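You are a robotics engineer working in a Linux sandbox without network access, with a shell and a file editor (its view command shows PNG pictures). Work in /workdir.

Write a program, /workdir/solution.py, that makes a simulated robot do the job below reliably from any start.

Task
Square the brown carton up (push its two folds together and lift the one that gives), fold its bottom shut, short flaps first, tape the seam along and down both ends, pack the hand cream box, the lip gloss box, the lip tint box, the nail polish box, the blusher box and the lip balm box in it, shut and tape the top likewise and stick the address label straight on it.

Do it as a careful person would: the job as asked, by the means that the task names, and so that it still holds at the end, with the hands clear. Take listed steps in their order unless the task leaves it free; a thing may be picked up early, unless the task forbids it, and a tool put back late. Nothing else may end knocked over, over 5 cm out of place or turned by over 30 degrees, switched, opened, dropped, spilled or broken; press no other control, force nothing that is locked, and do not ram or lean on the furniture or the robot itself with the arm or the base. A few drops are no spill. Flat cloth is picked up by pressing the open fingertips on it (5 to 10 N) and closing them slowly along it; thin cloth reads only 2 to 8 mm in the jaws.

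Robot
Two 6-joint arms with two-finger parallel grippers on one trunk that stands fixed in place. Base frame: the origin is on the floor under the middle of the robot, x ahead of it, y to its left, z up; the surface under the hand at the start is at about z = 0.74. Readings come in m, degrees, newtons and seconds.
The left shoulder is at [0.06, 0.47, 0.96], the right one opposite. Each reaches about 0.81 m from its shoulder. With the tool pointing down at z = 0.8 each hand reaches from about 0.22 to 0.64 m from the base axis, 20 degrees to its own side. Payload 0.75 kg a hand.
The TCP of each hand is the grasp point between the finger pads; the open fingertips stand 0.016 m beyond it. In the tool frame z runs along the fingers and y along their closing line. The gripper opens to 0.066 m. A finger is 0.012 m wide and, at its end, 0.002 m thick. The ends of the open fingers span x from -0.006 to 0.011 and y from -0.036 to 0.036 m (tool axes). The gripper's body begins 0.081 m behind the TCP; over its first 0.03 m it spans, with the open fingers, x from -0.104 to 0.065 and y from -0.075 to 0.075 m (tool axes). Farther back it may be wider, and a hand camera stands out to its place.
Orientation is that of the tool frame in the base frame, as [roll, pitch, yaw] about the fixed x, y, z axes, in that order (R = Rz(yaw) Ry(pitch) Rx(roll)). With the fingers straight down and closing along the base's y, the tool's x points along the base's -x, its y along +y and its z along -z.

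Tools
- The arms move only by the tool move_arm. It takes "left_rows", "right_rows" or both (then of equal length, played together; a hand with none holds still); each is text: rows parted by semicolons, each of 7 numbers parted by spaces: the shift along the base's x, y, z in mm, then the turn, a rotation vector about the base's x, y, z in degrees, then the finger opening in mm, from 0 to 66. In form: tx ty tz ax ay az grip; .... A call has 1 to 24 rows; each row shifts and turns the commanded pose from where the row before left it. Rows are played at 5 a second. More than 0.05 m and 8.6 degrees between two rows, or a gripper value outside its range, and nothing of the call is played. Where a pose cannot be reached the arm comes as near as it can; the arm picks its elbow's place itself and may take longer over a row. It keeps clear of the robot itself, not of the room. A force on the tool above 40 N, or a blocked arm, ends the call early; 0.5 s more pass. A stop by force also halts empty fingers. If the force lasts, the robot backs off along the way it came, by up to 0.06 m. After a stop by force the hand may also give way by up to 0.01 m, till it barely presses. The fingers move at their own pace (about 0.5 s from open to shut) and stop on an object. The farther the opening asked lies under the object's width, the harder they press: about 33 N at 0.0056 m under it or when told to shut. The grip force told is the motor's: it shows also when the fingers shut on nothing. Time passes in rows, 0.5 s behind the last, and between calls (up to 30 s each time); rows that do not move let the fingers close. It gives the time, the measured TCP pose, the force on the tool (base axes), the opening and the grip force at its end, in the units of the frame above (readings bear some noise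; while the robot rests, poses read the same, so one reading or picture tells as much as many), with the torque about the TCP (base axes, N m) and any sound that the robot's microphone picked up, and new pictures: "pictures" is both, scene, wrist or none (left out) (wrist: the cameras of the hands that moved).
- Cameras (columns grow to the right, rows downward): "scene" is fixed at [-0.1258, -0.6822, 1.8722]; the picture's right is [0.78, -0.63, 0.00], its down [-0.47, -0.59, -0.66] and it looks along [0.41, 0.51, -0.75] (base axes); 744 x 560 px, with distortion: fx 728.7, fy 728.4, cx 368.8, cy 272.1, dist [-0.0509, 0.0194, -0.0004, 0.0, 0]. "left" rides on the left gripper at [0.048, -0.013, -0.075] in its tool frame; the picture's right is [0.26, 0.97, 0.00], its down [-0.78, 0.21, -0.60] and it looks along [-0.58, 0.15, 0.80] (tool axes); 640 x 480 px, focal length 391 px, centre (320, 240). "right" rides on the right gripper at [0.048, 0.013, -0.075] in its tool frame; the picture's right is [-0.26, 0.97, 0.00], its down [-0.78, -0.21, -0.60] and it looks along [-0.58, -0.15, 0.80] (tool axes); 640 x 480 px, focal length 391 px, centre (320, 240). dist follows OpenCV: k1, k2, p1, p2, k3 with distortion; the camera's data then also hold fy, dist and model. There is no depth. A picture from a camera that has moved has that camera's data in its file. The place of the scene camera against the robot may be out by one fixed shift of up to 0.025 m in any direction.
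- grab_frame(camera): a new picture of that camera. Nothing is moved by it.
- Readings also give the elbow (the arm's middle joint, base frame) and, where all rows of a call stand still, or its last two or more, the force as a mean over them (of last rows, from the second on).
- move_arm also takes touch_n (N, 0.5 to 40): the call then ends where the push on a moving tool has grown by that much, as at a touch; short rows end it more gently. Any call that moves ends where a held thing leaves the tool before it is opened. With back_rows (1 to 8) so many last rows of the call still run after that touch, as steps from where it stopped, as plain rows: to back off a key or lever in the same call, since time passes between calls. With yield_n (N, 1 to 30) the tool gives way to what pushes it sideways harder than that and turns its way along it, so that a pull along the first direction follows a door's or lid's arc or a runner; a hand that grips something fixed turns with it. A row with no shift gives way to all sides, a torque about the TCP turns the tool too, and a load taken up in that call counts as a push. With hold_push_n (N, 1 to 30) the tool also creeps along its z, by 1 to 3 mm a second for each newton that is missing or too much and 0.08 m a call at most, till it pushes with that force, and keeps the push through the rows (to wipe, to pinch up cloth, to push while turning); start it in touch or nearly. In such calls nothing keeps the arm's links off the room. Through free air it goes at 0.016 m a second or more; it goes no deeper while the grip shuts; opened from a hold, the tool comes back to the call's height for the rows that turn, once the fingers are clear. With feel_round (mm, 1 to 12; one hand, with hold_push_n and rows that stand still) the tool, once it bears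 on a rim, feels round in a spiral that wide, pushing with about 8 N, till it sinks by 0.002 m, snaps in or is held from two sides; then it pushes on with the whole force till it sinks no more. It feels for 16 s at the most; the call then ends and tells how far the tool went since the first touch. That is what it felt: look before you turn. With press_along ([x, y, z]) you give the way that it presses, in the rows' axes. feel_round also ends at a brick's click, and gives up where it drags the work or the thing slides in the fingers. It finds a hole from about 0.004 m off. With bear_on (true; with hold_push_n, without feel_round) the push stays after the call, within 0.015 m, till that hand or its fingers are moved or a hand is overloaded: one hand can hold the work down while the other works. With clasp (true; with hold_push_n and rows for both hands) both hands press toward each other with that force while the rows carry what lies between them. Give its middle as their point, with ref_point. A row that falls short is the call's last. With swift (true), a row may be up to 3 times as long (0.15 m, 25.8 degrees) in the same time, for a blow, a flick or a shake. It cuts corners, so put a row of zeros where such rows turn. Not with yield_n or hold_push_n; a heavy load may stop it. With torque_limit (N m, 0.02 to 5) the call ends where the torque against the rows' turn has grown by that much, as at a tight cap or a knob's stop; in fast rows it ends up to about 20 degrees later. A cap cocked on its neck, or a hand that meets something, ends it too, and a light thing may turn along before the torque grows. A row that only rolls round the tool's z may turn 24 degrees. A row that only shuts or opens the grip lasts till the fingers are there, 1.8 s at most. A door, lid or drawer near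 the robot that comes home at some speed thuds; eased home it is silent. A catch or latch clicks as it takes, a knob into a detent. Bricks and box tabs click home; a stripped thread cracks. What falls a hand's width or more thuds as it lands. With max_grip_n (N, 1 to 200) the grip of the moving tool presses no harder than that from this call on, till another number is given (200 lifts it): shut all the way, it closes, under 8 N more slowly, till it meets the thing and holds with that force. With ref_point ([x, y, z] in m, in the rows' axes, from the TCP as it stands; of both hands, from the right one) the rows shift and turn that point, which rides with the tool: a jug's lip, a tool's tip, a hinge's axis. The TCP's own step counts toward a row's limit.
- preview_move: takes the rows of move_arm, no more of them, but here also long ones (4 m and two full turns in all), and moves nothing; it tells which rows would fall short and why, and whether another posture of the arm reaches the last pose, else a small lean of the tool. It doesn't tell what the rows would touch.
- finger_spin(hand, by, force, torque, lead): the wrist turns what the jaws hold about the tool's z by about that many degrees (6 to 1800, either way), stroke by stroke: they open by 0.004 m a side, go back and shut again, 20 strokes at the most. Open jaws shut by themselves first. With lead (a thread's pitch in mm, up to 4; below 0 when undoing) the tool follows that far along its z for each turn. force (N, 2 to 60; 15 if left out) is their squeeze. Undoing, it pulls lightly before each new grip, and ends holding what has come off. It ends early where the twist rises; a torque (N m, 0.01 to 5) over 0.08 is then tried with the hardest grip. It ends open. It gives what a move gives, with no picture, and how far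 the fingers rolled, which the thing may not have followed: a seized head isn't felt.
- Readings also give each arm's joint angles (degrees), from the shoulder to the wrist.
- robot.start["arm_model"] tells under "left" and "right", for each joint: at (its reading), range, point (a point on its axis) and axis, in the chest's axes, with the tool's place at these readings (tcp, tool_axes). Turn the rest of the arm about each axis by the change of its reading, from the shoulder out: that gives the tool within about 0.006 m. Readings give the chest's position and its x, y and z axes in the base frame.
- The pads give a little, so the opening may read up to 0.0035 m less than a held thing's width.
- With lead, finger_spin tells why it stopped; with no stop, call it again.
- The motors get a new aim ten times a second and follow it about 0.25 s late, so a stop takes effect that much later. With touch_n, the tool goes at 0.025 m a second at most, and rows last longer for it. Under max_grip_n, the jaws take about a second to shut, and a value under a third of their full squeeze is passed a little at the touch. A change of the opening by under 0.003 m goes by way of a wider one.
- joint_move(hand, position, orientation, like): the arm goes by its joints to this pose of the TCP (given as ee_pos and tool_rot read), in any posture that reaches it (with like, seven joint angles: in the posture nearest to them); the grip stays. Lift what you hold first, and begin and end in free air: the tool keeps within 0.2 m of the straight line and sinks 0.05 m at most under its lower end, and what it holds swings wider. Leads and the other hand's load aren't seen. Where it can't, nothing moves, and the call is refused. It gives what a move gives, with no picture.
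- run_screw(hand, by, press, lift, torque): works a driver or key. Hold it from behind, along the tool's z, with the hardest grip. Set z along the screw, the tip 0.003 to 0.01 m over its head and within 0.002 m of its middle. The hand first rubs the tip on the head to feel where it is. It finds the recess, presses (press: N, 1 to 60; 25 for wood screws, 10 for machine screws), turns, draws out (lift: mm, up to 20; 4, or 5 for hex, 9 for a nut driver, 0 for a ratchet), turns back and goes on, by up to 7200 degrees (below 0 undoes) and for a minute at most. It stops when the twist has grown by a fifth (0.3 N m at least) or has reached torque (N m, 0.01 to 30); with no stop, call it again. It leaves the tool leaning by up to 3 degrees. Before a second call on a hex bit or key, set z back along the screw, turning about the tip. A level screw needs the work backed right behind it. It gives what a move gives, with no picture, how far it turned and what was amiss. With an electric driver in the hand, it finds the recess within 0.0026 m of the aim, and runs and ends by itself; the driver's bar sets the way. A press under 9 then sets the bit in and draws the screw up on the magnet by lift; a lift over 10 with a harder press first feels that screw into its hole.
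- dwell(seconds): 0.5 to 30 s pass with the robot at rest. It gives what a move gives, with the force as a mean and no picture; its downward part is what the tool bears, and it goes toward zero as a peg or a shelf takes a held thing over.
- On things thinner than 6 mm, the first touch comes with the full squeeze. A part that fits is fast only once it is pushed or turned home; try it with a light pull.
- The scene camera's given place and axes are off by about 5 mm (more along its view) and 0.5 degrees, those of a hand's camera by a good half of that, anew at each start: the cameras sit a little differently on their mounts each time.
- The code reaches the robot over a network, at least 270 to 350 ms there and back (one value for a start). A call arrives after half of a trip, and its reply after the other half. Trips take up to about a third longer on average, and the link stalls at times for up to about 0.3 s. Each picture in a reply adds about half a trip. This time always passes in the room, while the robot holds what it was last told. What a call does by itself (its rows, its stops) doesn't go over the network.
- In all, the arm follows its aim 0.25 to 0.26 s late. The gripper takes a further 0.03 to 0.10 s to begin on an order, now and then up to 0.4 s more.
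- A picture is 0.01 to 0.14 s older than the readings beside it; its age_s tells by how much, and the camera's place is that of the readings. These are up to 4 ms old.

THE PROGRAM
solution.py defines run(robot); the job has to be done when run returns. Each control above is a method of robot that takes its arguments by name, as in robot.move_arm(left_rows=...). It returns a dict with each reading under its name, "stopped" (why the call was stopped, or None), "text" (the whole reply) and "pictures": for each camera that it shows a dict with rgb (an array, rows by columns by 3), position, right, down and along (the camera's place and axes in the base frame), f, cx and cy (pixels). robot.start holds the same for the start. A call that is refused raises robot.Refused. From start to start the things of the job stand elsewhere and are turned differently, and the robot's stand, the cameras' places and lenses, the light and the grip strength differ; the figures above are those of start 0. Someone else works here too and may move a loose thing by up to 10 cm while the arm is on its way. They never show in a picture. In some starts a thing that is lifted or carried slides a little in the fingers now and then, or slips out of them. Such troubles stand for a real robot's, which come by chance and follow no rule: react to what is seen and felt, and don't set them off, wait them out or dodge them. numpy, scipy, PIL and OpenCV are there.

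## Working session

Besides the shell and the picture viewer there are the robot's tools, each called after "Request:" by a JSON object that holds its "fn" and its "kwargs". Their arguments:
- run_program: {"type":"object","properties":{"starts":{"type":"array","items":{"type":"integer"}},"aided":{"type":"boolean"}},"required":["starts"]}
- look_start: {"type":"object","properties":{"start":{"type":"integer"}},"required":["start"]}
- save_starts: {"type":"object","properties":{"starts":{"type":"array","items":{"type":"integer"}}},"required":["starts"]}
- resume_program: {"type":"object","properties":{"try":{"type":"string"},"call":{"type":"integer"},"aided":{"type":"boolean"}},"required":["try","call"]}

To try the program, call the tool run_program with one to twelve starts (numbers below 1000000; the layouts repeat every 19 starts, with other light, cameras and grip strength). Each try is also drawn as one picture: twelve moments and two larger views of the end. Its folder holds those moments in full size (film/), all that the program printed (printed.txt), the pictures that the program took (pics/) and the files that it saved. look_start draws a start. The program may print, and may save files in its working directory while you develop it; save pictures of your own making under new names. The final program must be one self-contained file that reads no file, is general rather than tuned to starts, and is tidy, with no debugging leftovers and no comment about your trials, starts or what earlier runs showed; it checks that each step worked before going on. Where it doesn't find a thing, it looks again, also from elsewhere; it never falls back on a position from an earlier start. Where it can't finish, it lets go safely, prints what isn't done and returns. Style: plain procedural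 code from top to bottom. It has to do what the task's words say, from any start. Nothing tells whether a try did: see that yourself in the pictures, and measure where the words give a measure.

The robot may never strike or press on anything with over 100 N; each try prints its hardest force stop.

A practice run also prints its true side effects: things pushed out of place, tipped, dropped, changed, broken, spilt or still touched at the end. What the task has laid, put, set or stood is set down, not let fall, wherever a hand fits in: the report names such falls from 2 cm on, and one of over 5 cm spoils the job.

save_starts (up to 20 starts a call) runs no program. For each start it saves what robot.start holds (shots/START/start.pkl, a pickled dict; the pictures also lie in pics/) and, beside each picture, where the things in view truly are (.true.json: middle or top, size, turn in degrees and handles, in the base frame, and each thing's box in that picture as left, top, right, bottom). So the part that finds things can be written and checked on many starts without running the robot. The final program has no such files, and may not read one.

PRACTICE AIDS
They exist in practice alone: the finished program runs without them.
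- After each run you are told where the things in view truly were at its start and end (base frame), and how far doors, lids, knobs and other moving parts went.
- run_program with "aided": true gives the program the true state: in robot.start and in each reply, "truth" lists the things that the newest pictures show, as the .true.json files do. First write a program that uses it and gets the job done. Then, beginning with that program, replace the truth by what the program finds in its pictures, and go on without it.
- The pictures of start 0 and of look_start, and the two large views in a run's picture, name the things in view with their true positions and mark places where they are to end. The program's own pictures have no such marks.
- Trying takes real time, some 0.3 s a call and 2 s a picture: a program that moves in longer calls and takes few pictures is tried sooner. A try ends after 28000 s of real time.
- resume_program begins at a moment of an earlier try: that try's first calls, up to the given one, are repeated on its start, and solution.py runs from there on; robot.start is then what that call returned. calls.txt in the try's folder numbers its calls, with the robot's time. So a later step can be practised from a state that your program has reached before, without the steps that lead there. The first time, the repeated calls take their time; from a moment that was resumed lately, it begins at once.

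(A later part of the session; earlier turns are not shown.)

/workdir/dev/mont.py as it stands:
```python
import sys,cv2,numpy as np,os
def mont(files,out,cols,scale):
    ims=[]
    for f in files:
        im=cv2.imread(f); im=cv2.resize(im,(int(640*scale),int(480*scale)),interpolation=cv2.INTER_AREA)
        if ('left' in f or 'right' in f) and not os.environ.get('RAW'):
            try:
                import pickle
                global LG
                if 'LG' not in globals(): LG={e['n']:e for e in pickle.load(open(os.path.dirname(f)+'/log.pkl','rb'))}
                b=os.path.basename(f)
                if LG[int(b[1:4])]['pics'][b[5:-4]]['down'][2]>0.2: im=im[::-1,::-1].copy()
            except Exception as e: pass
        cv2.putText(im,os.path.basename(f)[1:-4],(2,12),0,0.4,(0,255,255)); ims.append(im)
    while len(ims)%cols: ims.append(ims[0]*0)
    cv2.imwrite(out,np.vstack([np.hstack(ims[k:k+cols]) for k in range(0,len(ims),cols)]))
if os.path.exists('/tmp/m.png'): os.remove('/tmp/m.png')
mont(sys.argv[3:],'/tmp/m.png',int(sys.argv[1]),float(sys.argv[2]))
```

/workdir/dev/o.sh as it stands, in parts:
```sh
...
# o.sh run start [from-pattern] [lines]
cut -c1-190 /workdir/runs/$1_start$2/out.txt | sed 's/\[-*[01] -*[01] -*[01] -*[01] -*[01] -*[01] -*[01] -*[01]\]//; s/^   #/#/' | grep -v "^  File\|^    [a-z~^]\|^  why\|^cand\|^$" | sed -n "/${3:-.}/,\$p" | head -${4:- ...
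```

Request:
{"fn": "run_program", "kwargs": {"starts": [77,79,80,82,83,84,86,87,89,91,93,94]}}

```text
start 77: the program ran to its end; ended at 757 s after 252 calls; force stops 0; side effects: pc cream on the floor; pc cream was dropped, not set down; picture: runs/060_start77/film.png
truly, at the start (base frame, m): hand cream box middle [0.636, 0.324, 0.762], turned -95.0 degrees; brown carton inside top [0.433, 0.083, 0.813], turned -108.0 degrees; lip gloss box middle [0.643, 0.399, 0.758], turned -95.0 degrees; lip tint box middle [0.49, 0.261, 0.759], turned -95.0 degrees; nail polish box middle [0.63, 0.249, 0.762], turned -95.0 degrees; blusher box middle [0.497, 0.336, 0.757], turned -95.0 degrees; lip balm box middle [0.503, 0.411, 0.758], turned -95.0 degrees; address label middle [0.475, -0.433, 0.82], turned -105.0 degrees; brown carton back bottom flap middle [0.35, -0.037, 0.751], turned to 0.0 degrees (shut 90.0, open 0.0); brown carton back wall middle [0.43, -0.063, 0.751], turned to 178.0 degrees (shut 90.0, open 0.0); brown carton front bottom flap middle [0.393, 0.096, 0.742], turned to 0.0 degrees (shut 90.0, open 0.0); brown carton left bottom flap middle [0.406, 0.123, 0.748], turned to 0.0 degrees (shut 90.0, open 0.0); brown carton back top flap middle [0.51, -0.089, 0.751], turned to 0.0 degrees (shut 90.0, open 0.0); white goods tray middle [0.566, 0.33, 0.746], turned -95.0 degrees; brown carton left wall middle [0.482, 0.099, 0.748], turned to 2.0 degrees (shut 90.0, open 0.0); brown carton front top flap middle [0.553, 0.044, 0.742], turned to 0.0 degrees (shut 90.0, open 0.0)
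truly, at the end (base frame, m): brown carton middle [0.461, 0.032, 0.79], turned -90.0 degrees; hand cream box middle [0.259, 0.294, 0.017], turned 180.0 degrees; brown carton inside top [0.389, 0.032, 0.748], turned -90.0 degrees; lip gloss box middle [0.643, 0.399, 0.758], turned -95.0 degrees; lip tint box middle [0.49, 0.261, 0.759], turned -95.0 degrees; nail polish box middle [0.63, 0.249, 0.762], turned -95.0 degrees; blusher box middle [0.497, 0.336, 0.757], turned -95.0 degrees; lip balm box middle [0.503, 0.411, 0.758], turned -95.0 degrees; address label middle [0.475, -0.433, 0.82], turned -105.0 degrees; label feeder middle [0.5, -0.44, 0.782], turned -105.0 degrees; brown carton left top flap middle [0.388, 0.164, 0.846], turned to -71.4 degrees (shut 90.0, open 0.0); white tool tray middle [0.537, -0.377, 0.746], turned -105.0 degrees; white goods tray middle [0.566, 0.33, 0.746], turned -95.0 degrees; red tape gun middle [0.548, -0.303, 0.774], turned -16.0 degrees
truly, parts that move: brown carton back bottom flap turns from 90 (shut) to 0 (open) degrees: 0 at the start, -15.8 to 90.3 on the way, 90 at the end; brown carton back wall turns from 90 (shut) to 0 (open) degrees: 178 at the start, 45 to 178 on the way, 92.7 at the end; brown carton front bottom flap turns from 90 (shut) to 0 (open) degrees: 0 at the start, -0.4 to 90.4 on the way, 90.1 at the end; brown carton left bottom flap turns from 90 (shut) to 0 (open) degrees: 0 at the start, 0 to 146.9 on the way, 89.8 at the end; brown carton back top flap turns from 90 (shut) to 0 (open) degrees: 0 at the start, -126.1 to 1.2 on the way, -75.1 at the end; brown carton left wall turns from 90 (shut) to 0 (open) degrees: 2 at the start, 2 to 135 on the way, 87.3 at the end; brown carton front top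 flap turns from 90 (shut) to 0 (open) degrees: 0 at the start, -123.9 to 1.5 on the way, -73.3 at the end; brown carton left top flap turns from 90 (shut) to 0 (open) degrees: 0 at the start, -120.2 to 0 on the way, -71.4 at the end
Stopped: the hand cream box is not to be seen. Not done: pack the goods; fold the top; tape the top; stick the label on.

start 79: the program ran to its end; ended at 1358 s after 462 calls; force stops 0; side effects: none; picture: runs/060_start79/film.png
truly, at the start (base frame, m): brown carton middle [0.394, 0.096, 0.742], turned -118.0 degrees; hand cream box middle [0.508, 0.381, 0.762], turned -88.0 degrees; brown carton inside top [0.356, 0.115, 0.813], turned -118.0 degrees; lip gloss box middle [0.505, 0.456, 0.758], turned -88.0 degrees; lip tint box middle [0.371, 0.3, 0.759], turned -88.0 degrees; nail polish box middle [0.511, 0.306, 0.762], turned -88.0 degrees; blusher box middle [0.368, 0.375, 0.757], turned -88.0 degrees; lip balm box middle [0.365, 0.45, 0.758], turned -88.0 degrees; brown carton back wall middle [0.329, -0.028, 0.751], turned to 178.0 degrees (shut 90.0, open 0.0); brown carton back top flap middle [0.403, -0.067, 0.751], turned to 0.0 degrees (shut 90.0, open 0.0); brown carton back bottom flap middle [0.255, 0.01, 0.751], turned to 0.0 degrees (shut 90.0, open 0.0); brown carton left wall middle [0.408, 0.122, 0.748], turned to 2.0 degrees (shut 90.0, open 0.0); brown carton front top flap middle [0.468, 0.057, 0.742], turned to 0.0 degrees (shut 90.0, open 0.0); brown carton front bottom flap middle [0.319, 0.134, 0.742], turned to 0.0 degrees (shut 90.0, open 0.0); brown carton left top flap middle [0.479, 0.085, 0.748], turned to 0.0 degrees (shut 90.0, open 0.0); white goods tray middle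 [0.438, 0.378, 0.746], turned -88.0 degrees
truly, at the end (base frame, m): brown carton middle [0.411, 0.055, 0.79], turned -27.0 degrees; address label middle [0.367, -0.021, 0.84], turned 62.0 degrees; label feeder middle [0.412, -0.395, 0.782], turned -94.0 degrees; white goods tray middle [0.438, 0.378, 0.746], turned -88.0 degrees; white tool tray middle [0.436, -0.327, 0.746], turned -94.0 degrees; red tape gun middle [0.439, -0.256, 0.774], turned -5.0 degrees
truly, parts that move: brown carton back wall turns from 90 (shut) to 0 (open) degrees: 178 at the start, 45 to 178 on the way, 92.8 at the end; brown carton back top flap turns from 90 (shut) to 0 (open) degrees: 0 at the start, -122.9 to 90.4 on the way, 90.2 at the end; brown carton back bottom flap turns from 90 (shut) to 0 (open) degrees: 0 at the start, -16.6 to 90.3 on the way, 90 at the end; brown carton left wall turns from 90 (shut) to 0 (open) degrees: 2 at the start, 2 to 135 on the way, 87.2 at the end; brown carton front top flap turns from 90 (shut) to 0 (open) degrees: 0 at the start, -122.8 to 90.3 on the way, 90.3 at the end; brown carton front bottom flap turns from 90 (shut) to 0 (open) degrees: 0 at the start, -1.5 to 90.4 on the way, 90 at the end; brown carton left top flap turns from 90 (shut) to 0 (open) degrees: 0 at the start, -120.2 to 137.2 on the way, 89.9 at the end; brown carton left bottom flap turns from 90 (shut) to 0 (open) degrees: 0 at the start, -0.1 to 145.9 on the way, 89.7 at the end

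start 80: the program ran to its end; ended at 1202 s after 410 calls; force stops 0; side effects: none; picture: runs/060_start80/film.png
truly, at the start (base frame, m): brown carton middle [0.468, 0.092, 0.742], turned -93.0 degrees; hand cream box middle [0.473, 0.352, 0.762], turned 89.0 degrees; brown carton inside top [0.426, 0.094, 0.813], turned -93.0 degrees; lip gloss box middle [0.471, 0.277, 0.758], turned 89.0 degrees; lip tint box middle [0.615, 0.423, 0.759], turned 89.0 degrees; nail polish box middle [0.475, 0.427, 0.762], turned 89.0 degrees; blusher box middle [0.613, 0.348, 0.757], turned 89.0 degrees; lip balm box middle [0.611, 0.273, 0.758], turned 89.0 degrees; address label middle [0.415, -0.383, 0.82], turned -87.0 degrees; brown carton back bottom flap middle [0.378, -0.044, 0.751], turned to 0.0 degrees (shut 90.0, open 0.0); brown carton right bottom flap middle [0.381, -0.074, 0.744], turned to -0.0 degrees (shut 90.0, open 0.0); brown carton back wall middle [0.462, -0.047, 0.751], turned to 178.0 degrees (shut 90.0, open 0.0); brown carton front bottom flap middle [0.384, 0.096, 0.742], turned to 0.0 degrees (shut 90.0, open 0.0); brown carton right wall middle [0.461, -0.078, 0.744], turned to 2.0 degrees (shut 90.0, open 0.0); brown carton left bottom flap middle [0.39, 0.126, 0.748], turned to 0.0 degrees (shut 90.0, open 0.0); brown carton left wall middle [0.47, 0.122, 0.748], turned to 2.0 degrees (shut 90.0, open 0.0)
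truly, at the end (base frame, m): brown carton middle [0.407, 0.051, 0.79], turned -29.0 degrees; address label middle [0.364, -0.025, 0.84], turned 60.0 degrees; label feeder middle [0.441, -0.381, 0.782], turned -87.0 degrees; white tool tray middle [0.455, -0.31, 0.746], turned -86.0 degrees; white goods tray middle [0.543, 0.35, 0.746], turned 89.0 degrees; red tape gun middle [0.453, -0.239, 0.774], turned 2.0 degrees
truly, parts that move: brown carton back bottom flap turns from 90 (shut) to 0 (open) degrees: 0 at the start, -13.1 to 90.3 on the way, 90 at the end; brown carton right bottom flap turns from 90 (shut) to 0 (open) degrees: -0 at the start, -0.2 to 147 on the way, 89.7 at the end; brown carton back wall turns from 90 (shut) to 0 (open) degrees: 178 at the start, 45 to 178 on the way, 91.2 at the end; brown carton front bottom flap turns from 90 (shut) to 0 (open) degrees: 0 at the start, 0 to 90.3 on the way, 90 at the end; brown carton right wall turns from 90 (shut) to 0 (open) degrees: 2 at the start, 2 to 135 on the way, 88.8 at the end; brown carton left bottom flap turns from 90 (shut) to 0 (open) degrees: 0 at the start, 0 to 146.7 on the way, 89.7 at the end; brown carton left wall turns from 90 (shut) to 0 (open) degrees: 2 at the start, 2 to 135 on the way, 88.8 at the end; brown carton left top flap turns from 90 (shut) to 0 (open) degrees: 0 at the start, -120.8 to 137.2 on the way, 90 at the end

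start 82: the program ran to its end; ended at 1395 s after 469 calls; force stops 2, the hardest at 43 N; side effects: none; picture: runs/060_start82/film.png
truly, at the start (base frame, m): brown carton middle [0.393, 0.153, 0.742], turned -88.0 degrees; hand cream box middle [0.532, 0.43, 0.762], turned -89.0 degrees; brown carton inside top [0.35, 0.152, 0.813], turned -88.0 degrees; lip gloss box middle [0.531, 0.505, 0.758], turned -89.0 degrees; lip tint box middle [0.394, 0.352, 0.759], turned -89.0 degrees; nail polish box middle [0.534, 0.355, 0.762], turned -89.0 degrees; blusher box middle [0.392, 0.427, 0.757], turned -89.0 degrees; lip balm box middle [0.391, 0.502, 0.758], turned -89.0 degrees; address label middle [0.393, -0.34, 0.82], turned -80.0 degrees; brown carton back bottom flap middle [0.314, 0.011, 0.751], turned to 0.0 degrees (shut 90.0, open 0.0); brown carton back wall middle [0.398, 0.014, 0.751], turned to 178.0 degrees (shut 90.0, open 0.0); brown carton front bottom flap middle [0.309, 0.15, 0.742], turned to 0.0 degrees (shut 90.0, open 0.0); brown carton left bottom flap middle [0.312, 0.181, 0.748], turned to 0.0 degrees (shut 90.0, open 0.0); brown carton left wall middle [0.391, 0.184, 0.748], turned to 2.0 degrees (shut 90.0, open 0.0); brown carton back top flap middle [0.481, 0.017, 0.751], turned to 0.0 degrees (shut 90.0, open 0.0); white goods tray middle [0.462, 0.429, 0.746], turned -89.0 degrees
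truly, at the end (base frame, m): brown carton middle [0.401, 0.059, 0.79], turned -25.0 degrees; address label middle [0.364, -0.021, 0.84], turned 65.0 degrees; label feeder middle [0.42, -0.337, 0.782], turned -80.0 degrees; white goods tray middle [0.462, 0.429, 0.746], turned -89.0 degrees; white tool tray middle [0.427, -0.265, 0.746], turned -80.0 degrees; red tape gun middle [0.415, -0.196, 0.774], turned 8.0 degrees
truly, parts that move: brown carton back bottom flap turns from 90 (shut) to 0 (open) degrees: 0 at the start, -15.1 to 90.3 on the way, 90 at the end; brown carton back wall turns from 90 (shut) to 0 (open) degrees: 178 at the start, 45 to 178 on the way, 92.4 at the end; brown carton front bottom flap turns from 90 (shut) to 0 (open) degrees: 0 at the start, 0 to 90.3 on the way, 90 at the end; brown carton left bottom flap turns from 90 (shut) to 0 (open) degrees: 0 at the start, 0 to 146.7 on the way, 89.7 at the end; brown carton left wall turns from 90 (shut) to 0 (open) degrees: 2 at the start, 2 to 135 on the way, 87.6 at the end; brown carton back top flap turns from 90 (shut) to 0 (open) degrees: 0 at the start, -19.4 to 90.3 on the way, 90.2 at the end; brown carton front top flap turns from 90 (shut) to 0 (open) degrees: 0 at the start, -78.4 to 90.3 on the way, 90.3 at the end; brown carton left top flap turns from 90 (shut) to 0 (open) degrees: 0 at the start, -119.4 to 137.3 on the way, 90 at the end

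start 83: the program ran to its end; ended at 1238 s after 432 calls; force stops 0; side effects: none; picture: runs/060_start83/film.png
truly, at the start (base frame, m): brown carton middle [0.416, 0.077, 0.742], turned -114.0 degrees; hand cream box middle [0.512, 0.327, 0.762], turned -91.0 degrees; brown carton inside top [0.378, 0.094, 0.813], turned -114.0 degrees; lip gloss box middle [0.512, 0.402, 0.758], turned -91.0 degrees; lip tint box middle [0.371, 0.254, 0.759], turned -91.0 degrees; nail polish box middle [0.511, 0.252, 0.762], turned -91.0 degrees; blusher box middle [0.372, 0.329, 0.757], turned -91.0 degrees; lip balm box middle [0.372, 0.404, 0.758], turned -91.0 degrees; address label middle [0.41, -0.451, 0.82], turned -86.0 degrees; brown carton back wall middle [0.359, -0.051, 0.751], turned to 178.0 degrees (shut 90.0, open 0.0); brown carton back bottom flap middle [0.283, -0.017, 0.751], turned to 0.0 degrees (shut 90.0, open 0.0); brown carton right wall middle [0.347, -0.079, 0.744], turned to 2.0 degrees (shut 90.0, open 0.0); brown carton back top flap middle [0.436, -0.085, 0.751], turned to 0.0 degrees (shut 90.0, open 0.0); brown carton front bottom flap middle [0.34, 0.111, 0.742], turned to 0.0 degrees (shut 90.0, open 0.0); brown carton left wall middle [0.429, 0.104, 0.748], turned to 2.0 degrees (shut 90.0, open 0.0); brown carton left bottom flap middle [0.356, 0.137, 0.748], turned to 0.0 degrees (shut 90.0, open 0.0)
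truly, at the end (base frame, m): brown carton middle [0.404, 0.053, 0.79], turned -24.0 degrees; address label middle [0.369, -0.025, 0.84], turned 65.0 degrees; label feeder middle [0.436, -0.449, 0.782], turned -86.0 degrees; white tool tray middle [0.45, -0.377, 0.746], turned -86.0 degrees; red tape gun middle [0.442, -0.309, 0.774], turned 2.0 degrees; white goods tray middle [0.442, 0.329, 0.746], turned -91.0 degrees; lilac t-shirt middle [0.638, 0.591, 0.78], its own corners (two of the hem, then the upper outer ends) [[0.642, 0.672, 0.747], [0.66, 0.596, 0.746], [0.539, 0.575, 0.746], [0.711, 0.652, 0.748]], the middle of its top edge [0.585, 0.499, 0.747], 17% lying open
truly, parts that move: brown carton back wall turns from 90 (shut) to 0 (open) degrees: 178 at the start, 45 to 178 on the way, 91.4 at the end; brown carton back bottom flap turns from 90 (shut) to 0 (open) degrees: 0 at the start, -12.8 to 90.3 on the way, 90 at the end; brown carton right wall turns from 90 (shut) to 0 (open) degrees: 2 at the start, 2 to 135 on the way, 88.6 at the end; brown carton back top flap turns from 90 (shut) to 0 (open) degrees: 0 at the start, -126.2 to 90.3 on the way, 90.3 at the end; brown carton front bottom flap turns from 90 (shut) to 0 (open) degrees: 0 at the start, 0 to 90.4 on the way, 90 at the end; brown carton left wall turns from 90 (shut) to 0 (open) degrees: 2 at the start, 2 to 135 on the way, 88.6 at the end; brown carton left bottom flap turns from 90 (shut) to 0 (open) degrees: 0 at the start, -0.6 to 147.5 on the way, 89.7 at the end; brown carton left top flap turns from 90 (shut) to 0 (open) degrees: 0 at the start, -119 to 137.2 on the way, 90 at the end

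start 84: the program ran to its end; ended at 1212 s after 426 calls; force stops 0; side effects: none; picture: runs/060_start84/film.png
truly, at the start (base frame, m): brown carton middle [0.43, -0.02, 0.742], turned -89.0 degrees; hand cream box middle [0.508, 0.23, 0.762], turned -90.0 degrees; brown carton inside top [0.388, -0.02, 0.813], turned -89.0 degrees; lip gloss box middle [0.508, 0.305, 0.758], turned -90.0 degrees; lip tint box middle [0.368, 0.155, 0.759], turned -90.0 degrees; nail polish box middle [0.508, 0.155, 0.762], turned -90.0 degrees; blusher box middle [0.368, 0.23, 0.757], turned -90.0 degrees; lip balm box middle [0.368, 0.305, 0.758], turned -90.0 degrees; address label middle [0.397, -0.551, 0.82], turned -92.0 degrees; white goods tray middle [0.438, 0.23, 0.746], turned -90.0 degrees; brown carton left bottom flap middle [0.349, 0.009, 0.748], turned to 0.0 degrees (shut 90.0, open 0.0); brown carton front bottom flap middle [0.346, -0.021, 0.742], turned to 0.0 degrees (shut 90.0, open 0.0); brown carton back bottom flap middle [0.348, -0.161, 0.751], turned to 0.0 degrees (shut 90.0, open 0.0); brown carton right bottom flap middle [0.353, -0.191, 0.744], turned to -0.0 degrees (shut 90.0, open 0.0); brown carton left wall middle [0.429, 0.011, 0.748], turned to 2.0 degrees (shut 90.0, open 0.0); brown carton back wall middle [0.432, -0.159, 0.751], turned to 178.0 degrees (shut 90.0, open 0.0)
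truly, at the end (base frame, m): brown carton middle [0.418, 0.005, 0.79], turned -36.0 degrees; address label middle [0.369, -0.062, 0.84], turned 54.0 degrees; label feeder middle [0.423, -0.551, 0.782], turned -92.0 degrees; red tape gun middle [0.449, -0.415, 0.774], turned -9.0 degrees; white tool tray middle [0.444, -0.482, 0.746], turned -92.0 degrees; lilac t-shirt middle [0.638, 0.491, 0.78], its own corners (two of the hem, then the upper outer ends) [[0.643, 0.572, 0.747], [0.661, 0.496, 0.746], [0.54, 0.475, 0.746], [0.711, 0.552, 0.748]], the middle of its top edge [0.585, 0.399, 0.747], 17% lying open; white laundry basket middle [0.628, 0.5, 0.79], turned 180.0 degrees; white goods tray middle [0.438, 0.23, 0.746], turned -90.0 degrees
truly, parts that move: brown carton left bottom flap turns from 90 (shut) to 0 (open) degrees: 0 at the start, 0 to 146.9 on the way, 89.7 at the end; brown carton front bottom flap turns from 90 (shut) to 0 (open) degrees: 0 at the start, 0 to 90.3 on the way, 90 at the end; brown carton back bottom flap turns from 90 (shut) to 0 (open) degrees: 0 at the start, -12.8 to 90.3 on the way, 90 at the end; brown carton right bottom flap turns from 90 (shut) to 0 (open) degrees: -0 at the start, -0.5 to 146.4 on the way, 89.7 at the end; brown carton left wall turns from 90 (shut) to 0 (open) degrees: 2 at the start, 2 to 135 on the way, 89.4 at the end; brown carton back wall turns from 90 (shut) to 0 (open) degrees: 178 at the start, 45 to 178 on the way, 90.6 at the end; brown carton left top flap turns from 90 (shut) to 0 (open) degrees: 0 at the start, -121.4 to 137.2 on the way, 90 at the end; brown carton front top flap turns from 90 (shut) to 0 (open) degrees: 0 at the start, -121 to 90.3 on the way, 90.3 at the end

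start 86: the program ran to its end; ended at 1193 s after 422 calls; force stops 0; side effects: none; picture: runs/060_start86/film.png
truly, at the start (base frame, m): brown carton middle [0.478, -0.05, 0.742], turned 179.0 degrees; hand cream box middle [0.508, 0.23, 0.762], turned -90.0 degrees; brown carton inside top [0.479, -0.008, 0.813], turned 179.0 degrees; lip gloss box middle [0.508, 0.305, 0.758], turned -90.0 degrees; lip tint box middle [0.368, 0.155, 0.759], turned -90.0 degrees; nail polish box middle [0.508, 0.155, 0.762], turned -90.0 degrees; blusher box middle [0.368, 0.23, 0.757], turned -90.0 degrees; lip balm box middle [0.368, 0.305, 0.758], turned -90.0 degrees; address label middle [0.417, -0.552, 0.82], turned -90.0 degrees; white goods tray middle [0.438, 0.23, 0.746], turned -90.0 degrees; brown carton back wall middle [0.339, -0.046, 0.751], turned to 178.0 degrees (shut 90.0, open 0.0); brown carton back top flap middle [0.336, -0.13, 0.751], turned to 0.0 degrees (shut 90.0, open 0.0); brown carton right wall middle [0.308, -0.046, 0.744], turned to 2.0 degrees (shut 90.0, open 0.0); brown carton right top flap middle [0.306, -0.126, 0.744], turned to -0.0 degrees (shut 90.0, open 0.0); brown carton back bottom flap middle [0.341, 0.037, 0.751], turned to 0.0 degrees (shut 90.0, open 0.0); brown carton right bottom flap middle [0.31, 0.034, 0.744], turned to -0.0 degrees (shut 90.0, open 0.0)
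truly, at the end (base frame, m): brown carton middle [0.418, 0.015, 0.79], turned -36.0 degrees; address label middle [0.364, -0.054, 0.84], turned 54.0 degrees; label feeder middle [0.443, -0.552, 0.782], turned -90.0 degrees; red tape gun middle [0.467, -0.417, 0.774], turned -9.0 degrees; white tool tray middle [0.462, -0.482, 0.746], turned -90.0 degrees; lilac t-shirt middle [0.638, 0.491, 0.78], its own corners (two of the hem, then the upper outer ends) [[0.642, 0.572, 0.747], [0.66, 0.496, 0.746], [0.54, 0.475, 0.746], [0.711, 0.552, 0.748]], the middle of its top edge [0.585, 0.399, 0.747], 17% lying open; white laundry basket middle [0.628, 0.5, 0.79], turned -180.0 degrees; white goods tray middle [0.438, 0.23, 0.746], turned -90.0 degrees
truly, parts that move: brown carton back wall turns from 90 (shut) to 0 (open) degrees: 178 at the start, 45 to 178 on the way, 90.4 at the end; brown carton back top flap turns from 90 (shut) to 0 (open) degrees: 0 at the start, -124.2 to 90.4 on the way, 90.2 at the end; brown carton right wall turns from 90 (shut) to 0 (open) degrees: 2 at the start, 2 to 135 on the way, 89.6 at the end; brown carton right top flap turns from 90 (shut) to 0 (open) degrees: -0 at the start, -120.4 to 146.1 on the way, 89.9 at the end; brown carton back bottom flap turns from 90 (shut) to 0 (open) degrees: 0 at the start, -12.7 to 90.3 on the way, 90 at the end; brown carton right bottom flap turns from 90 (shut) to 0 (open) degrees: -0 at the start, -0.6 to 146.5 on the way, 89.7 at the end; brown carton front top flap turns from 90 (shut) to 0 (open) degrees: 0 at the start, -121.7 to 90.3 on the way, 90.3 at the end; brown carton front bottom flap turns from 90 (shut) to 0 (open) degrees: 0 at the start, -0.4 to 90.3 on the way, 90 at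 the end

start 87: the program ran to its end; ended at 1195 s after 420 calls; force stops 0; side effects: none; picture: runs/060_start87/film.png
truly, at the start (base frame, m): brown carton middle [0.466, 0.104, 0.742], turned -91.0 degrees; hand cream box middle [0.587, 0.385, 0.762], turned -92.0 degrees; brown carton inside top [0.424, 0.105, 0.813], turned -91.0 degrees; lip gloss box middle [0.589, 0.46, 0.758], turned -92.0 degrees; lip tint box middle [0.445, 0.314, 0.759], turned -92.0 degrees; nail polish box middle [0.585, 0.31, 0.762], turned -92.0 degrees; blusher box middle [0.447, 0.389, 0.757], turned -92.0 degrees; lip balm box middle [0.449, 0.464, 0.758], turned -92.0 degrees; address label middle [0.441, -0.398, 0.82], turned -84.0 degrees; brown carton back bottom flap middle [0.379, -0.034, 0.751], turned to 0.0 degrees (shut 90.0, open 0.0); brown carton front bottom flap middle [0.382, 0.106, 0.742], turned to 0.0 degrees (shut 90.0, open 0.0); brown carton right bottom flap middle [0.382, -0.064, 0.744], turned to -0.0 degrees (shut 90.0, open 0.0); brown carton left bottom flap middle [0.387, 0.136, 0.748], turned to 0.0 degrees (shut 90.0, open 0.0); white goods tray middle [0.517, 0.387, 0.746], turned -92.0 degrees; brown carton back wall middle [0.463, -0.036, 0.751], turned to 178.0 degrees (shut 90.0, open 0.0); brown carton right wall middle [0.462, -0.066, 0.744], turned to 2.0 degrees (shut 90.0, open 0.0)
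truly, at the end (base frame, m): brown carton middle [0.402, 0.059, 0.79], turned -28.0 degrees; address label middle [0.361, -0.016, 0.84], turned 61.0 degrees; label feeder middle [0.467, -0.395, 0.782], turned -84.0 degrees; white goods tray middle [0.517, 0.387, 0.746], turned -92.0 degrees; white tool tray middle [0.478, -0.324, 0.746], turned -84.0 degrees; red tape gun middle [0.477, -0.251, 0.774], turned 5.0 degrees
truly, parts that move: brown carton back bottom flap turns from 90 (shut) to 0 (open) degrees: 0 at the start, -15.9 to 90.3 on the way, 90 at the end; brown carton front bottom flap turns from 90 (shut) to 0 (open) degrees: 0 at the start, 0 to 90.3 on the way, 90 at the end; brown carton right bottom flap turns from 90 (shut) to 0 (open) degrees: -0 at the start, -0.9 to 146.6 on the way, 89.7 at the end; brown carton left bottom flap turns from 90 (shut) to 0 (open) degrees: 0 at the start, 0 to 146.4 on the way, 89.7 at the end; brown carton back wall turns from 90 (shut) to 0 (open) degrees: 178 at the start, 45 to 178 on the way, 92.7 at the end; brown carton right wall turns from 90 (shut) to 0 (open) degrees: 2 at the start, 2 to 135 on the way, 87.3 at the end; brown carton left wall turns from 90 (shut) to 0 (open) degrees: 2 at the start, 2 to 135 on the way, 87.3 at the end; brown carton left top flap turns from 90 (shut) to 0 (open) degrees: 0 at the start, -121.2 to 137.2 on the way, 90 at the end

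start 89: the program ran to its end; ended at 1404 s after 490 calls; force stops 0; side effects: none; picture: runs/060_start89/film.png
truly, at the start (base frame, m): hand cream box middle [0.467, 0.409, 0.762], turned -76.0 degrees; brown carton inside top [0.465, 0.088, 0.813], turned -175.0 degrees; lip gloss box middle [0.449, 0.482, 0.758], turned -76.0 degrees; lip tint box middle [0.349, 0.303, 0.759], turned -76.0 degrees; nail polish box middle [0.485, 0.336, 0.762], turned -76.0 degrees; blusher box middle [0.331, 0.376, 0.757], turned -76.0 degrees; lip balm box middle [0.313, 0.448, 0.758], turned -76.0 degrees; address label middle [0.383, -0.331, 0.82], turned -90.0 degrees; brown carton back wall middle [0.33, 0.033, 0.751], turned to 178.0 degrees (shut 90.0, open 0.0); brown carton back top flap middle [0.338, -0.05, 0.751], turned to 0.0 degrees (shut 90.0, open 0.0); brown carton right top flap middle [0.308, -0.049, 0.744], turned to -0.0 degrees (shut 90.0, open 0.0); brown carton back bottom flap middle [0.322, 0.116, 0.751], turned to 0.0 degrees (shut 90.0, open 0.0); white goods tray middle [0.399, 0.392, 0.746], turned -76.0 degrees; brown carton front top flap middle [0.477, -0.037, 0.742], turned to 0.0 degrees (shut 90.0, open 0.0); brown carton front bottom flap middle [0.461, 0.13, 0.742], turned to 0.0 degrees (shut 90.0, open 0.0); brown carton left wall middle [0.499, 0.049, 0.748], turned to 2.0 degrees (shut 90.0, open 0.0)
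truly, at the end (base frame, m): brown carton middle [0.421, 0.087, 0.79], turned -35.0 degrees; lip gloss box middle [0.456, -0.019, 0.76], turned -33.0 degrees; lip balm box middle [0.386, 0.025, 0.814], turned -33.0 degrees; address label middle [0.383, -0.332, 0.82], turned -90.0 degrees; label feeder middle [0.409, -0.331, 0.782], turned -90.0 degrees; white goods tray middle [0.393, 0.4, 0.746], turned -78.0 degrees; white tool tray middle [0.428, -0.261, 0.746], turned -90.0 degrees
truly, parts that move: brown carton back wall turns from 90 (shut) to 0 (open) degrees: 178 at the start, 45 to 178 on the way, 92.5 at the end; brown carton back top flap turns from 90 (shut) to 0 (open) degrees: 0 at the start, -122.7 to 90.3 on the way, 90.3 at the end; brown carton right top flap turns from 90 (shut) to 0 (open) degrees: -0 at the start, -120.6 to 146.2 on the way, 90 at the end; brown carton back bottom flap turns from 90 (shut) to 0 (open) degrees: 0 at the start, -22.8 to 90.3 on the way, 90 at the end; brown carton front top flap turns from 90 (shut) to 0 (open) degrees: 0 at the start, -122.1 to 90.3 on the way, 90.3 at the end; brown carton front bottom flap turns from 90 (shut) to 0 (open) degrees: 0 at the start, -2 to 90.3 on the way, 90 at the end; brown carton left wall turns from 90 (shut) to 0 (open) degrees: 2 at the start, 2 to 135 on the way, 87.5 at the end; brown carton left top flap turns from 90 (shut) to 0 (open) degrees: 0 at the start, -119.9 to 137.2 on the way, 90 at the end
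Stopped: the right hand cannot reach [0.18 0.17 0.99]. Not done: tape the top; stick the label on.

start 91: the program ran to its end; ended at 1276 s after 445 calls; force stops 0; side effects: none; picture: runs/060_start91/film.png
truly, at the start (base frame, m): brown carton middle [0.404, 0.085, 0.742], turned -85.0 degrees; hand cream box middle [0.561, 0.342, 0.762], turned -88.0 degrees; brown carton inside top [0.362, 0.081, 0.813], turned -85.0 degrees; lip gloss box middle [0.559, 0.417, 0.758], turned -88.0 degrees; lip tint box middle [0.424, 0.261, 0.759], turned -88.0 degrees; nail polish box middle [0.564, 0.267, 0.762], turned -88.0 degrees; blusher box middle [0.422, 0.336, 0.757], turned -88.0 degrees; lip balm box middle [0.419, 0.411, 0.758], turned -88.0 degrees; address label middle [0.408, -0.446, 0.82], turned -93.0 degrees; brown carton back bottom flap middle [0.334, -0.063, 0.751], turned to 0.0 degrees (shut 90.0, open 0.0); brown carton back wall middle [0.417, -0.055, 0.751], turned to 178.0 degrees (shut 90.0, open 0.0); brown carton right bottom flap middle [0.34, -0.092, 0.744], turned to -0.0 degrees (shut 90.0, open 0.0); brown carton front bottom flap middle [0.32, 0.077, 0.742], turned to 0.0 degrees (shut 90.0, open 0.0); brown carton back top flap middle [0.5, -0.047, 0.751], turned to 0.0 degrees (shut 90.0, open 0.0); brown carton left bottom flap middle [0.321, 0.107, 0.748], turned to 0.0 degrees (shut 90.0, open 0.0); brown carton left wall middle [0.401, 0.115, 0.748], turned to 2.0 degrees (shut 90.0, open 0.0)
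truly, at the end (base frame, m): brown carton middle [0.397, 0.06, 0.79], turned -27.0 degrees; address label middle [0.358, -0.017, 0.84], turned 63.0 degrees; label feeder middle [0.434, -0.447, 0.782], turned -93.0 degrees; white tool tray middle [0.456, -0.378, 0.746], turned -93.0 degrees; red tape gun middle [0.462, -0.305, 0.774], turned -4.0 degrees; white goods tray middle [0.491, 0.339, 0.746], turned -88.0 degrees; lilac t-shirt middle [0.638, 0.591, 0.78], its own corners (two of the hem, then the upper outer ends) [[0.643, 0.672, 0.747], [0.661, 0.596, 0.746], [0.54, 0.575, 0.746], [0.711, 0.652, 0.748]], the middle of its top edge [0.585, 0.499, 0.747], 17% lying open
truly, parts that move: brown carton back bottom flap turns from 90 (shut) to 0 (open) degrees: 0 at the start, -17.7 to 90.3 on the way, 90 at the end; brown carton back wall turns from 90 (shut) to 0 (open) degrees: 178 at the start, 45 to 178 on the way, 92.7 at the end; brown carton right bottom flap turns from 90 (shut) to 0 (open) degrees: -0 at the start, -0.5 to 146.4 on the way, 89.7 at the end; brown carton front bottom flap turns from 90 (shut) to 0 (open) degrees: 0 at the start, -2.5 to 90.3 on the way, 90 at the end; brown carton back top flap turns from 90 (shut) to 0 (open) degrees: 0 at the start, -125.7 to 90.3 on the way, 90.2 at the end; brown carton left bottom flap turns from 90 (shut) to 0 (open) degrees: 0 at the start, 0 to 145.9 on the way, 89.7 at the end; brown carton left wall turns from 90 (shut) to 0 (open) degrees: 2 at the start, 2 to 135 on the way, 87.3 at the end; brown carton left top flap turns from 90 (shut) to 0 (open) degrees: 0 at the start, -120.5 to 137.2 on the way, 90 at the end

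start 93: the program ran to its end; ended at 1222 s after 423 calls; force stops 0; side effects: none; picture: runs/060_start93/film.png
truly, at the start (base frame, m): brown carton middle [0.431, 0.084, 0.742], turned -71.0 degrees; hand cream box middle [0.548, 0.346, 0.762], turned -89.0 degrees; brown carton inside top [0.391, 0.07, 0.813], turned -71.0 degrees; lip gloss box middle [0.546, 0.421, 0.758], turned -89.0 degrees; lip tint box middle [0.41, 0.268, 0.759], turned -89.0 degrees; nail polish box middle [0.549, 0.271, 0.762], turned -89.0 degrees; blusher box middle [0.408, 0.343, 0.757], turned -89.0 degrees; lip balm box middle [0.406, 0.418, 0.758], turned -89.0 degrees; address label middle [0.393, -0.436, 0.82], turned -91.0 degrees; brown carton back bottom flap middle [0.398, -0.075, 0.751], turned to 0.0 degrees (shut 90.0, open 0.0); brown carton front bottom flap middle [0.352, 0.057, 0.742], turned to 0.0 degrees (shut 90.0, open 0.0); brown carton right bottom flap middle [0.412, -0.103, 0.744], turned to -0.0 degrees (shut 90.0, open 0.0); brown carton left bottom flap middle [0.346, 0.086, 0.748], turned to 0.0 degrees (shut 90.0, open 0.0); brown carton back wall middle [0.477, -0.048, 0.751], turned to 178.0 degrees (shut 90.0, open 0.0); brown carton right wall middle [0.487, -0.077, 0.744], turned to 2.0 degrees (shut 90.0, open 0.0); brown carton left wall middle [0.421, 0.113, 0.748], turned to 2.0 degrees (shut 90.0, open 0.0)
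truly, at the end (base frame, m): brown carton middle [0.411, 0.065, 0.79], turned -30.0 degrees; address label middle [0.37, -0.009, 0.84], turned 60.0 degrees; label feeder middle [0.42, -0.437, 0.782], turned -91.0 degrees; white tool tray middle [0.44, -0.367, 0.746], turned -91.0 degrees; red tape gun middle [0.442, -0.295, 0.774], turned -3.0 degrees; white goods tray middle [0.478, 0.344, 0.746], turned -89.0 degrees; lilac t-shirt middle [0.638, 0.591, 0.78], its own corners (two of the hem, then the upper outer ends) [[0.642, 0.672, 0.747], [0.66, 0.596, 0.746], [0.539, 0.575, 0.746], [0.711, 0.652, 0.748]], the middle of its top edge [0.585, 0.499, 0.747], 17% lying open
truly, parts that move: brown carton back bottom flap turns from 90 (shut) to 0 (open) degrees: 0 at the start, -15.3 to 90.3 on the way, 90 at the end; brown carton front bottom flap turns from 90 (shut) to 0 (open) degrees: 0 at the start, 0 to 90.3 on the way, 90 at the end; brown carton right bottom flap turns from 90 (shut) to 0 (open) degrees: -0 at the start, -0.9 to 146.7 on the way, 89.7 at the end; brown carton left bottom flap turns from 90 (shut) to 0 (open) degrees: 0 at the start, 0 to 146.2 on the way, 89.7 at the end; brown carton back wall turns from 90 (shut) to 0 (open) degrees: 178 at the start, 45 to 178 on the way, 92.3 at the end; brown carton right wall turns from 90 (shut) to 0 (open) degrees: 2 at the start, 2 to 135 on the way, 87.7 at the end; brown carton left wall turns from 90 (shut) to 0 (open) degrees: 2 at the start, 2 to 135 on the way, 87.7 at the end; brown carton left top flap turns from 90 (shut) to 0 (open) degrees: 0 at the start, -119.4 to 137.2 on the way, 90 at the end

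start 94: the program ran to its end; ended at 1193 s after 426 calls; force stops 0; side effects: none; picture: runs/060_start94/film.png
truly, at the start (base frame, m): brown carton middle [0.37, 0.109, 0.742], turned -92.0 degrees; hand cream box middle [0.409, 0.385, 0.762], turned 79.0 degrees; brown carton inside top [0.328, 0.111, 0.813], turned -92.0 degrees; lip gloss box middle [0.395, 0.312, 0.758], turned 79.0 degrees; lip tint box middle [0.561, 0.432, 0.759], turned 79.0 degrees; nail polish box middle [0.423, 0.459, 0.762], turned 79.0 degrees; blusher box middle [0.547, 0.359, 0.757], turned 79.0 degrees; lip balm box middle [0.533, 0.285, 0.758], turned 79.0 degrees; address label middle [0.369, -0.4, 0.82], turned -94.0 degrees; brown carton back wall middle [0.366, -0.03, 0.751], turned to 178.0 degrees (shut 90.0, open 0.0); brown carton back bottom flap middle [0.282, -0.028, 0.751], turned to 0.0 degrees (shut 90.0, open 0.0); brown carton back top flap middle [0.45, -0.033, 0.751], turned to 0.0 degrees (shut 90.0, open 0.0); brown carton left wall middle [0.371, 0.14, 0.748], turned to 2.0 degrees (shut 90.0, open 0.0); brown carton front bottom flap middle [0.286, 0.112, 0.742], turned to 0.0 degrees (shut 90.0, open 0.0); brown carton left bottom flap middle [0.291, 0.142, 0.748], turned to 0.0 degrees (shut 90.0, open 0.0); brown carton front top flap middle [0.454, 0.107, 0.742], turned to 0.0 degrees (shut 90.0, open 0.0)
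truly, at the end (base frame, m): brown carton middle [0.41, 0.059, 0.79], turned -27.0 degrees; address label middle [0.37, -0.017, 0.84], turned 63.0 degrees; label feeder middle [0.396, -0.402, 0.782], turned -94.0 degrees; white tool tray middle [0.419, -0.333, 0.746], turned -94.0 degrees; white goods tray middle [0.478, 0.372, 0.746], turned 79.0 degrees; red tape gun middle [0.424, -0.262, 0.774], turned -5.0 degrees
truly, parts that move: brown carton back wall turns from 90 (shut) to 0 (open) degrees: 178 at the start, 45 to 178 on the way, 92.1 at the end; brown carton back bottom flap turns from 90 (shut) to 0 (open) degrees: 0 at the start, -12.4 to 90.3 on the way, 90 at the end; brown carton back top flap turns from 90 (shut) to 0 (open) degrees: 0 at the start, -126.1 to 90.4 on the way, 90.3 at the end; brown carton left wall turns from 90 (shut) to 0 (open) degrees: 2 at the start, 2 to 135 on the way, 87.9 at the end; brown carton front bottom flap turns from 90 (shut) to 0 (open) degrees: 0 at the start, 0 to 90.3 on the way, 90 at the end; brown carton left bottom flap turns from 90 (shut) to 0 (open) degrees: 0 at the start, 0 to 147.2 on the way, 89.7 at the end; brown carton front top flap turns from 90 (shut) to 0 (open) degrees: 0 at the start, -123.4 to 90.3 on the way, 90.3 at the end; brown carton left top flap turns from 90 (shut) to 0 (open) degrees: 0 at the start, -121 to 137.2 on the way, 90 at the end
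```

```bash
cd /workdir/runs; sort -k3 -n /tmp/mem.txt | head -2
echo ---77; sed -n '/STEP 6/,$p' 060_start77/out.txt | cut -c1-170 | tail -50
```

```text
13:38:27 2082 1902 7.07
13:38:47 1965 2018 8.57
---77
=== STEP 6 pack the goods
   #205 check_good hand cream box 0.51 ('[631 331]', '266', None)
   #206 pick_up l[1 -1 1] w 0.0598
   #208 pick_up l[-1 2 -8] w 0.0361
   #210 set_down l[-0 1 -1] w 0.0361
   #211 set_down l[-1 0 -1] w 0.0361
[212] heard: thud
   #213 set_down l[-0 -0 -1] w 0.0463
PUT hand cream box None
   best bend_pair 0 0.021
   #218 bend_pair l[-0 -1 1] r[1 1 3]
   #219 bend_pair l[1 -1 -4] r[1 2 -4]
   #220 bend_pair l[-2 -5 -1] r[-1 4 -1]
   #221 bend_pair l[-2 -6 -1] r[-2 6 -1]
   #222 bend_pair l[-3 -6 1] r[-2 7 2]
   #223 bend_pair l[-2 -6 3] r[-1 7 3]
   #225 bend_pair l[0 -1 -4] r[2 -1 -5]
   best bend_pair 20 0.008
   #229 bend_pair l[0 -1 2] r[0 2 2]
   #230 bend_pair l[-2 -1 0] r[3 -0 -4]
   #231 bend_pair l[-3 -4 1] r[11 -4 -1]
   #232 bend_pair l[-8 -9 0] r[15 -3 3]
   #233 bend_pair l[-9 -10 1] r[9 -0 2]
   #234 bend_pair l[-9 -11 4] r[6 -1 0]
   #236 bend_pair l[1 -1 1] r[1 -0 -5]
   fit 0.71 reach 0.04 box [391 33 790] X-90 Yz90 sh87 [90 90 90 90 -72 -72 -75 -72]
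SEEN #237 pack_all box [391 33 790] X-90 Yz90 sh87 [90 90 90 90 -72 -72 -75 -72]
   #239 check_good hand cream box 0.13 ('[269 288]', '181', None)
   #240 find_good hand cream box 0.00 False
   #241 find_good hand cream box 0.00 False
   #242 find_good hand cream box 0.00 False
   #243 find_good hand cream box 0.00 False
   #244 find_good hand cream box 0.00 False
   #245 find_good hand cream box 0.00 False
   #246 find_good hand cream box 0.00 False
   #247 find_good hand cream box 0.00 False
Stopped: the hand cream box is not to be seen. Not done: pack the goods; fold the top; tape the top; stick the label on.
   #249 rise l[-0 0 -1]
   #251 rise r[1 -1 -2]
CKPT end call 252 t 756.7
```

```bash
cd /workdir/runs; echo ---89; sed -n '/STEP 8/,$p' 060_start89/out.txt | cut -c1-170 | tail -90
```

```text
---89
=== STEP 8 tape the top
   #450 gun 0.74 ('[426 -185 774]', '-0.1', None)
   #451 gun 0.37 ('[426 -186 774]', '0.8', None)
   #452 take_gun r[1 1 0] w 0.0496 None
   #454 take_gun r[-0 -1 -7] w 0.0217 None
   #456 take_gun r[-0 1 -1] w 0.0217 None
   #458 draw_tape r[-1 -1 1]
   #459 HOLD 0.57 gamma 51 [-38 -17 -13]
   #460 draw_tape l[-3 1 -0]
   #461 draw_tape l[-2 3 -0]
   #462 roll [-135 -32 -3] miss [-0 1] far -0 w 0.0216 
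   #463 roll [-115 -33 -3] miss [1 -8] far 2 w 0.0216 
[464] heard: rip
   #464 roll [-114 -33 -3] miss [9 -8] far 5 w 0.0222 rip
   #465 roll [-105 -33 -3] miss [4 -8] far 5 w 0.0224 
[466] heard: rip
   #466 roll [-101 -19 -3] miss [5 -14] far 4 w 0.023 rip
[467] heard: rip
   #467 roll [-101 -4 -3] miss [5 -12] far 4 w 0.023 rip
   #468 roll [-115 -1 -3] miss [8 -1] far 2 w 0.0222 
   #469 roll [-107 23 0] miss [3 -9] far 2 w 0.0215 
   #470 roll [-72 23 0] miss [1 -8] far 2 w 0.0215 
[471] heard: rip
   #471 roll [-72 12 0] miss [-2 1] far 0 w 0.0215 rip
[472] heard: rip, rip
   #472 roll [-30 13 10] miss [-5 -1] far -1 w 0.0215 rip, rip
   #473 draw_tape l[2 3 -0]
   #474 draw_tape l[-1 3 2]
   #475 draw_tape l[1 3 1]
[476] heard: rip, rip, rip
   #476 roll [40 13 25] miss [-6 -1] far -0 w 0.0215 rip, rip, rip
[477] heard: rip, rip, rip
   #477 roll [90 13 50] miss [-3 -2] far 0 w 0.0215 rip, rip, rip
Stopped: the right hand cannot reach [0.18 0.17 0.99]. Not done: tape the top; stick the label on.
   #479 rise l[0 2 -3]
[481] heard: snap
   #482 put_gun_back r[-3 -4 -8] w 0.0215 None
   #483 put_gun_back r[-2 2 -0] w 0.022 None
   #484 put_gun_back r[2 3 2] w 0.0217 None
   #486 rise r[2 2 1]
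   #488 rise r[2 3 0]
CKPT end call 490 t 1403.6
```

```bash
cd /workdir/runs; sed -n '/STEP 7/,/STEP 8/p' 060_start89/out.txt | grep -v 'bend_pair\|clasp l\|  fit ' | cut -c1-150 | tail -40; grep -c lay_aside 060_*/out.txt | head -0; for s in 77 79 80 82 83 84 86 87 89 91 93 94; do echo $s $(grep -c '^PUT' 060_start$s/out.txt) $(grep -c 'taping place' 060_start$s/out.txt) $(grep 'taping place' 060_start$s/out.txt | sed 's/.*room/room/' | tr '\n' ' '); done; ls 060_start77/film | head -20; cd /workdir/dev; python3 mont.py 3 0.8 /workdir/runs/060_start77/p205_left.png /workdir/runs/060_start77/p239_left.png /workdir/runs/060_start77/p240_left.png
```

```text
   best clasp 18 0.028
SEEN #342 place_for_taping box [370 24 790] X-36 Yz90 sh87 [90 90 90 90 -72 90 -72 84]
SEEN #355 shut_upper_end box [341 -15 790] X-23 Yz90 sh87 [90 90 90 90 0 90 36 84]
SEEN #356 shut_upper_end box [340 -15 790] X-23 Yz90 sh87 [90 90 90 90 0 87 36 81]
taping place [0.385 0.018 0.74 ] 150 room 0.015 now -1.000
   best clasp 0 0.021
   best clasp 18 0.024
SEEN #363 place_for_taping box [376 15 790] X-31 Yz90 sh87 [90 90 90 90 0 87 36 81]
SEEN #375 shut_upper_end box [355 -14 790] X-22 Yz90 sh87 [90 90 90 90 15 87 36 81]
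SEEN #376 shut_upper_end box [355 -14 790] X-22 Yz90 sh87 [90 90 90 90 15 87 36 90]
taping place [0.385 0.018 0.74 ] 150 room 0.015 now -1.000
   best clasp 0 0.021
   best clasp 18 0.024
SEEN #383 place_for_taping box [378 17 790] X-32 Yz90 sh87 [90 90 90 90 15 87 36 90]
   best clasp 0 0.021
   best clasp 18 0.027
SEEN #390 place_for_taping box [375 20 790] X-33 Yz90 sh87 [90 90 90 90 15 87 36 90]
   best clasp 0 0.021
   best clasp 18 0.028
SEEN #398 place_for_taping box [377 22 790] X-33 Yz90 sh87 [90 90 90 90 15 87 36 90]
   best clasp 0 0.021
   best clasp 18 0.028
SEEN #406 place_for_taping box [378 24 790] X-33 Yz90 sh87 [90 90 90 90 15 87 36 90]
SEEN #417 shut_upper_end box [375 21 790] X-32 Yz90 sh87 [90 90 90 90 39 87 39 90]
taping place [0.385 0.018 0.74 ] 150 room 0.015 now -1.000
   best clasp 0 0.021
   best clasp 18 0.027
SEEN #424 place_for_taping box [379 21 790] X-33 Yz90 sh87 [90 90 90 90 39 87 39 90]
   best clasp 0 0.021
   best clasp 18 0.027
SEEN #431 place_for_taping box [380 23 790] X-33 Yz90 sh87 [90 90 90 90 39 87 39 90]
   best clasp 0 0.021
   best clasp 18 0.028
SEEN #439 place_for_taping box [382 24 790] X-34 Yz90 sh87 [90 90 90 90 39 87 39 90]
   best clasp 0 0.020
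   best clasp 18 0.028
SEEN #447 place_for_taping box [383 25 790] X-35 Yz90 sh87 [90 90 90 90 39 87 39 90]
CKPT s7 call 447 t 1278.0
    cpu 24
=== STEP 8 tape the top
77 1 1 room 0.015 now -1.000
79 6 4 room 0.015 now -1.000 room 0.015 now -1.000 room 0.015 now -1.000 room 0.015 now -1.000
80 7 2 room 0.015 now -1.000 room 0.015 now -1.000
82 6 3 room 0.010 now -1.000 room 0.015 now -1.000 room 0.015 now -1.000
83 7 2 room 0.015 now -1.000 room 0.015 now -1.000
84 7 2 room 0.015 now -1.000 room 0.015 now -1.000
86 7 2 room 0.015 now -1.000 room 0.015 now -1.000
87 6 3 room 0.015 now -1.000 room 0.015 now -1.000 room 0.015 now 0.000
89 6 5 room 0.005 now -1.000 room 0.015 now -1.000 room 0.015 now -1.000 room 0.015 now -1.000 room 0.015 now -1.000
91 7 3 room 0.015 now -1.000 room 0.015 now -1.000 room 0.015 now -1.000
93 6 3 room 0.015 now -1.000 room 0.015 now -1.000 room 0.015 now -0.004
94 6 3 room 0.015 now -1.000 room 0.015 now -1.000 room 0.015 now 0.002
00_0s.png
01_31s.png
02_86s.png
03_116s.png
04_169s.png
05_214s.png
06_269s.png
07_348s.png
08_439s.png
09_517s.png
10_645s.png
11_757s.png
```

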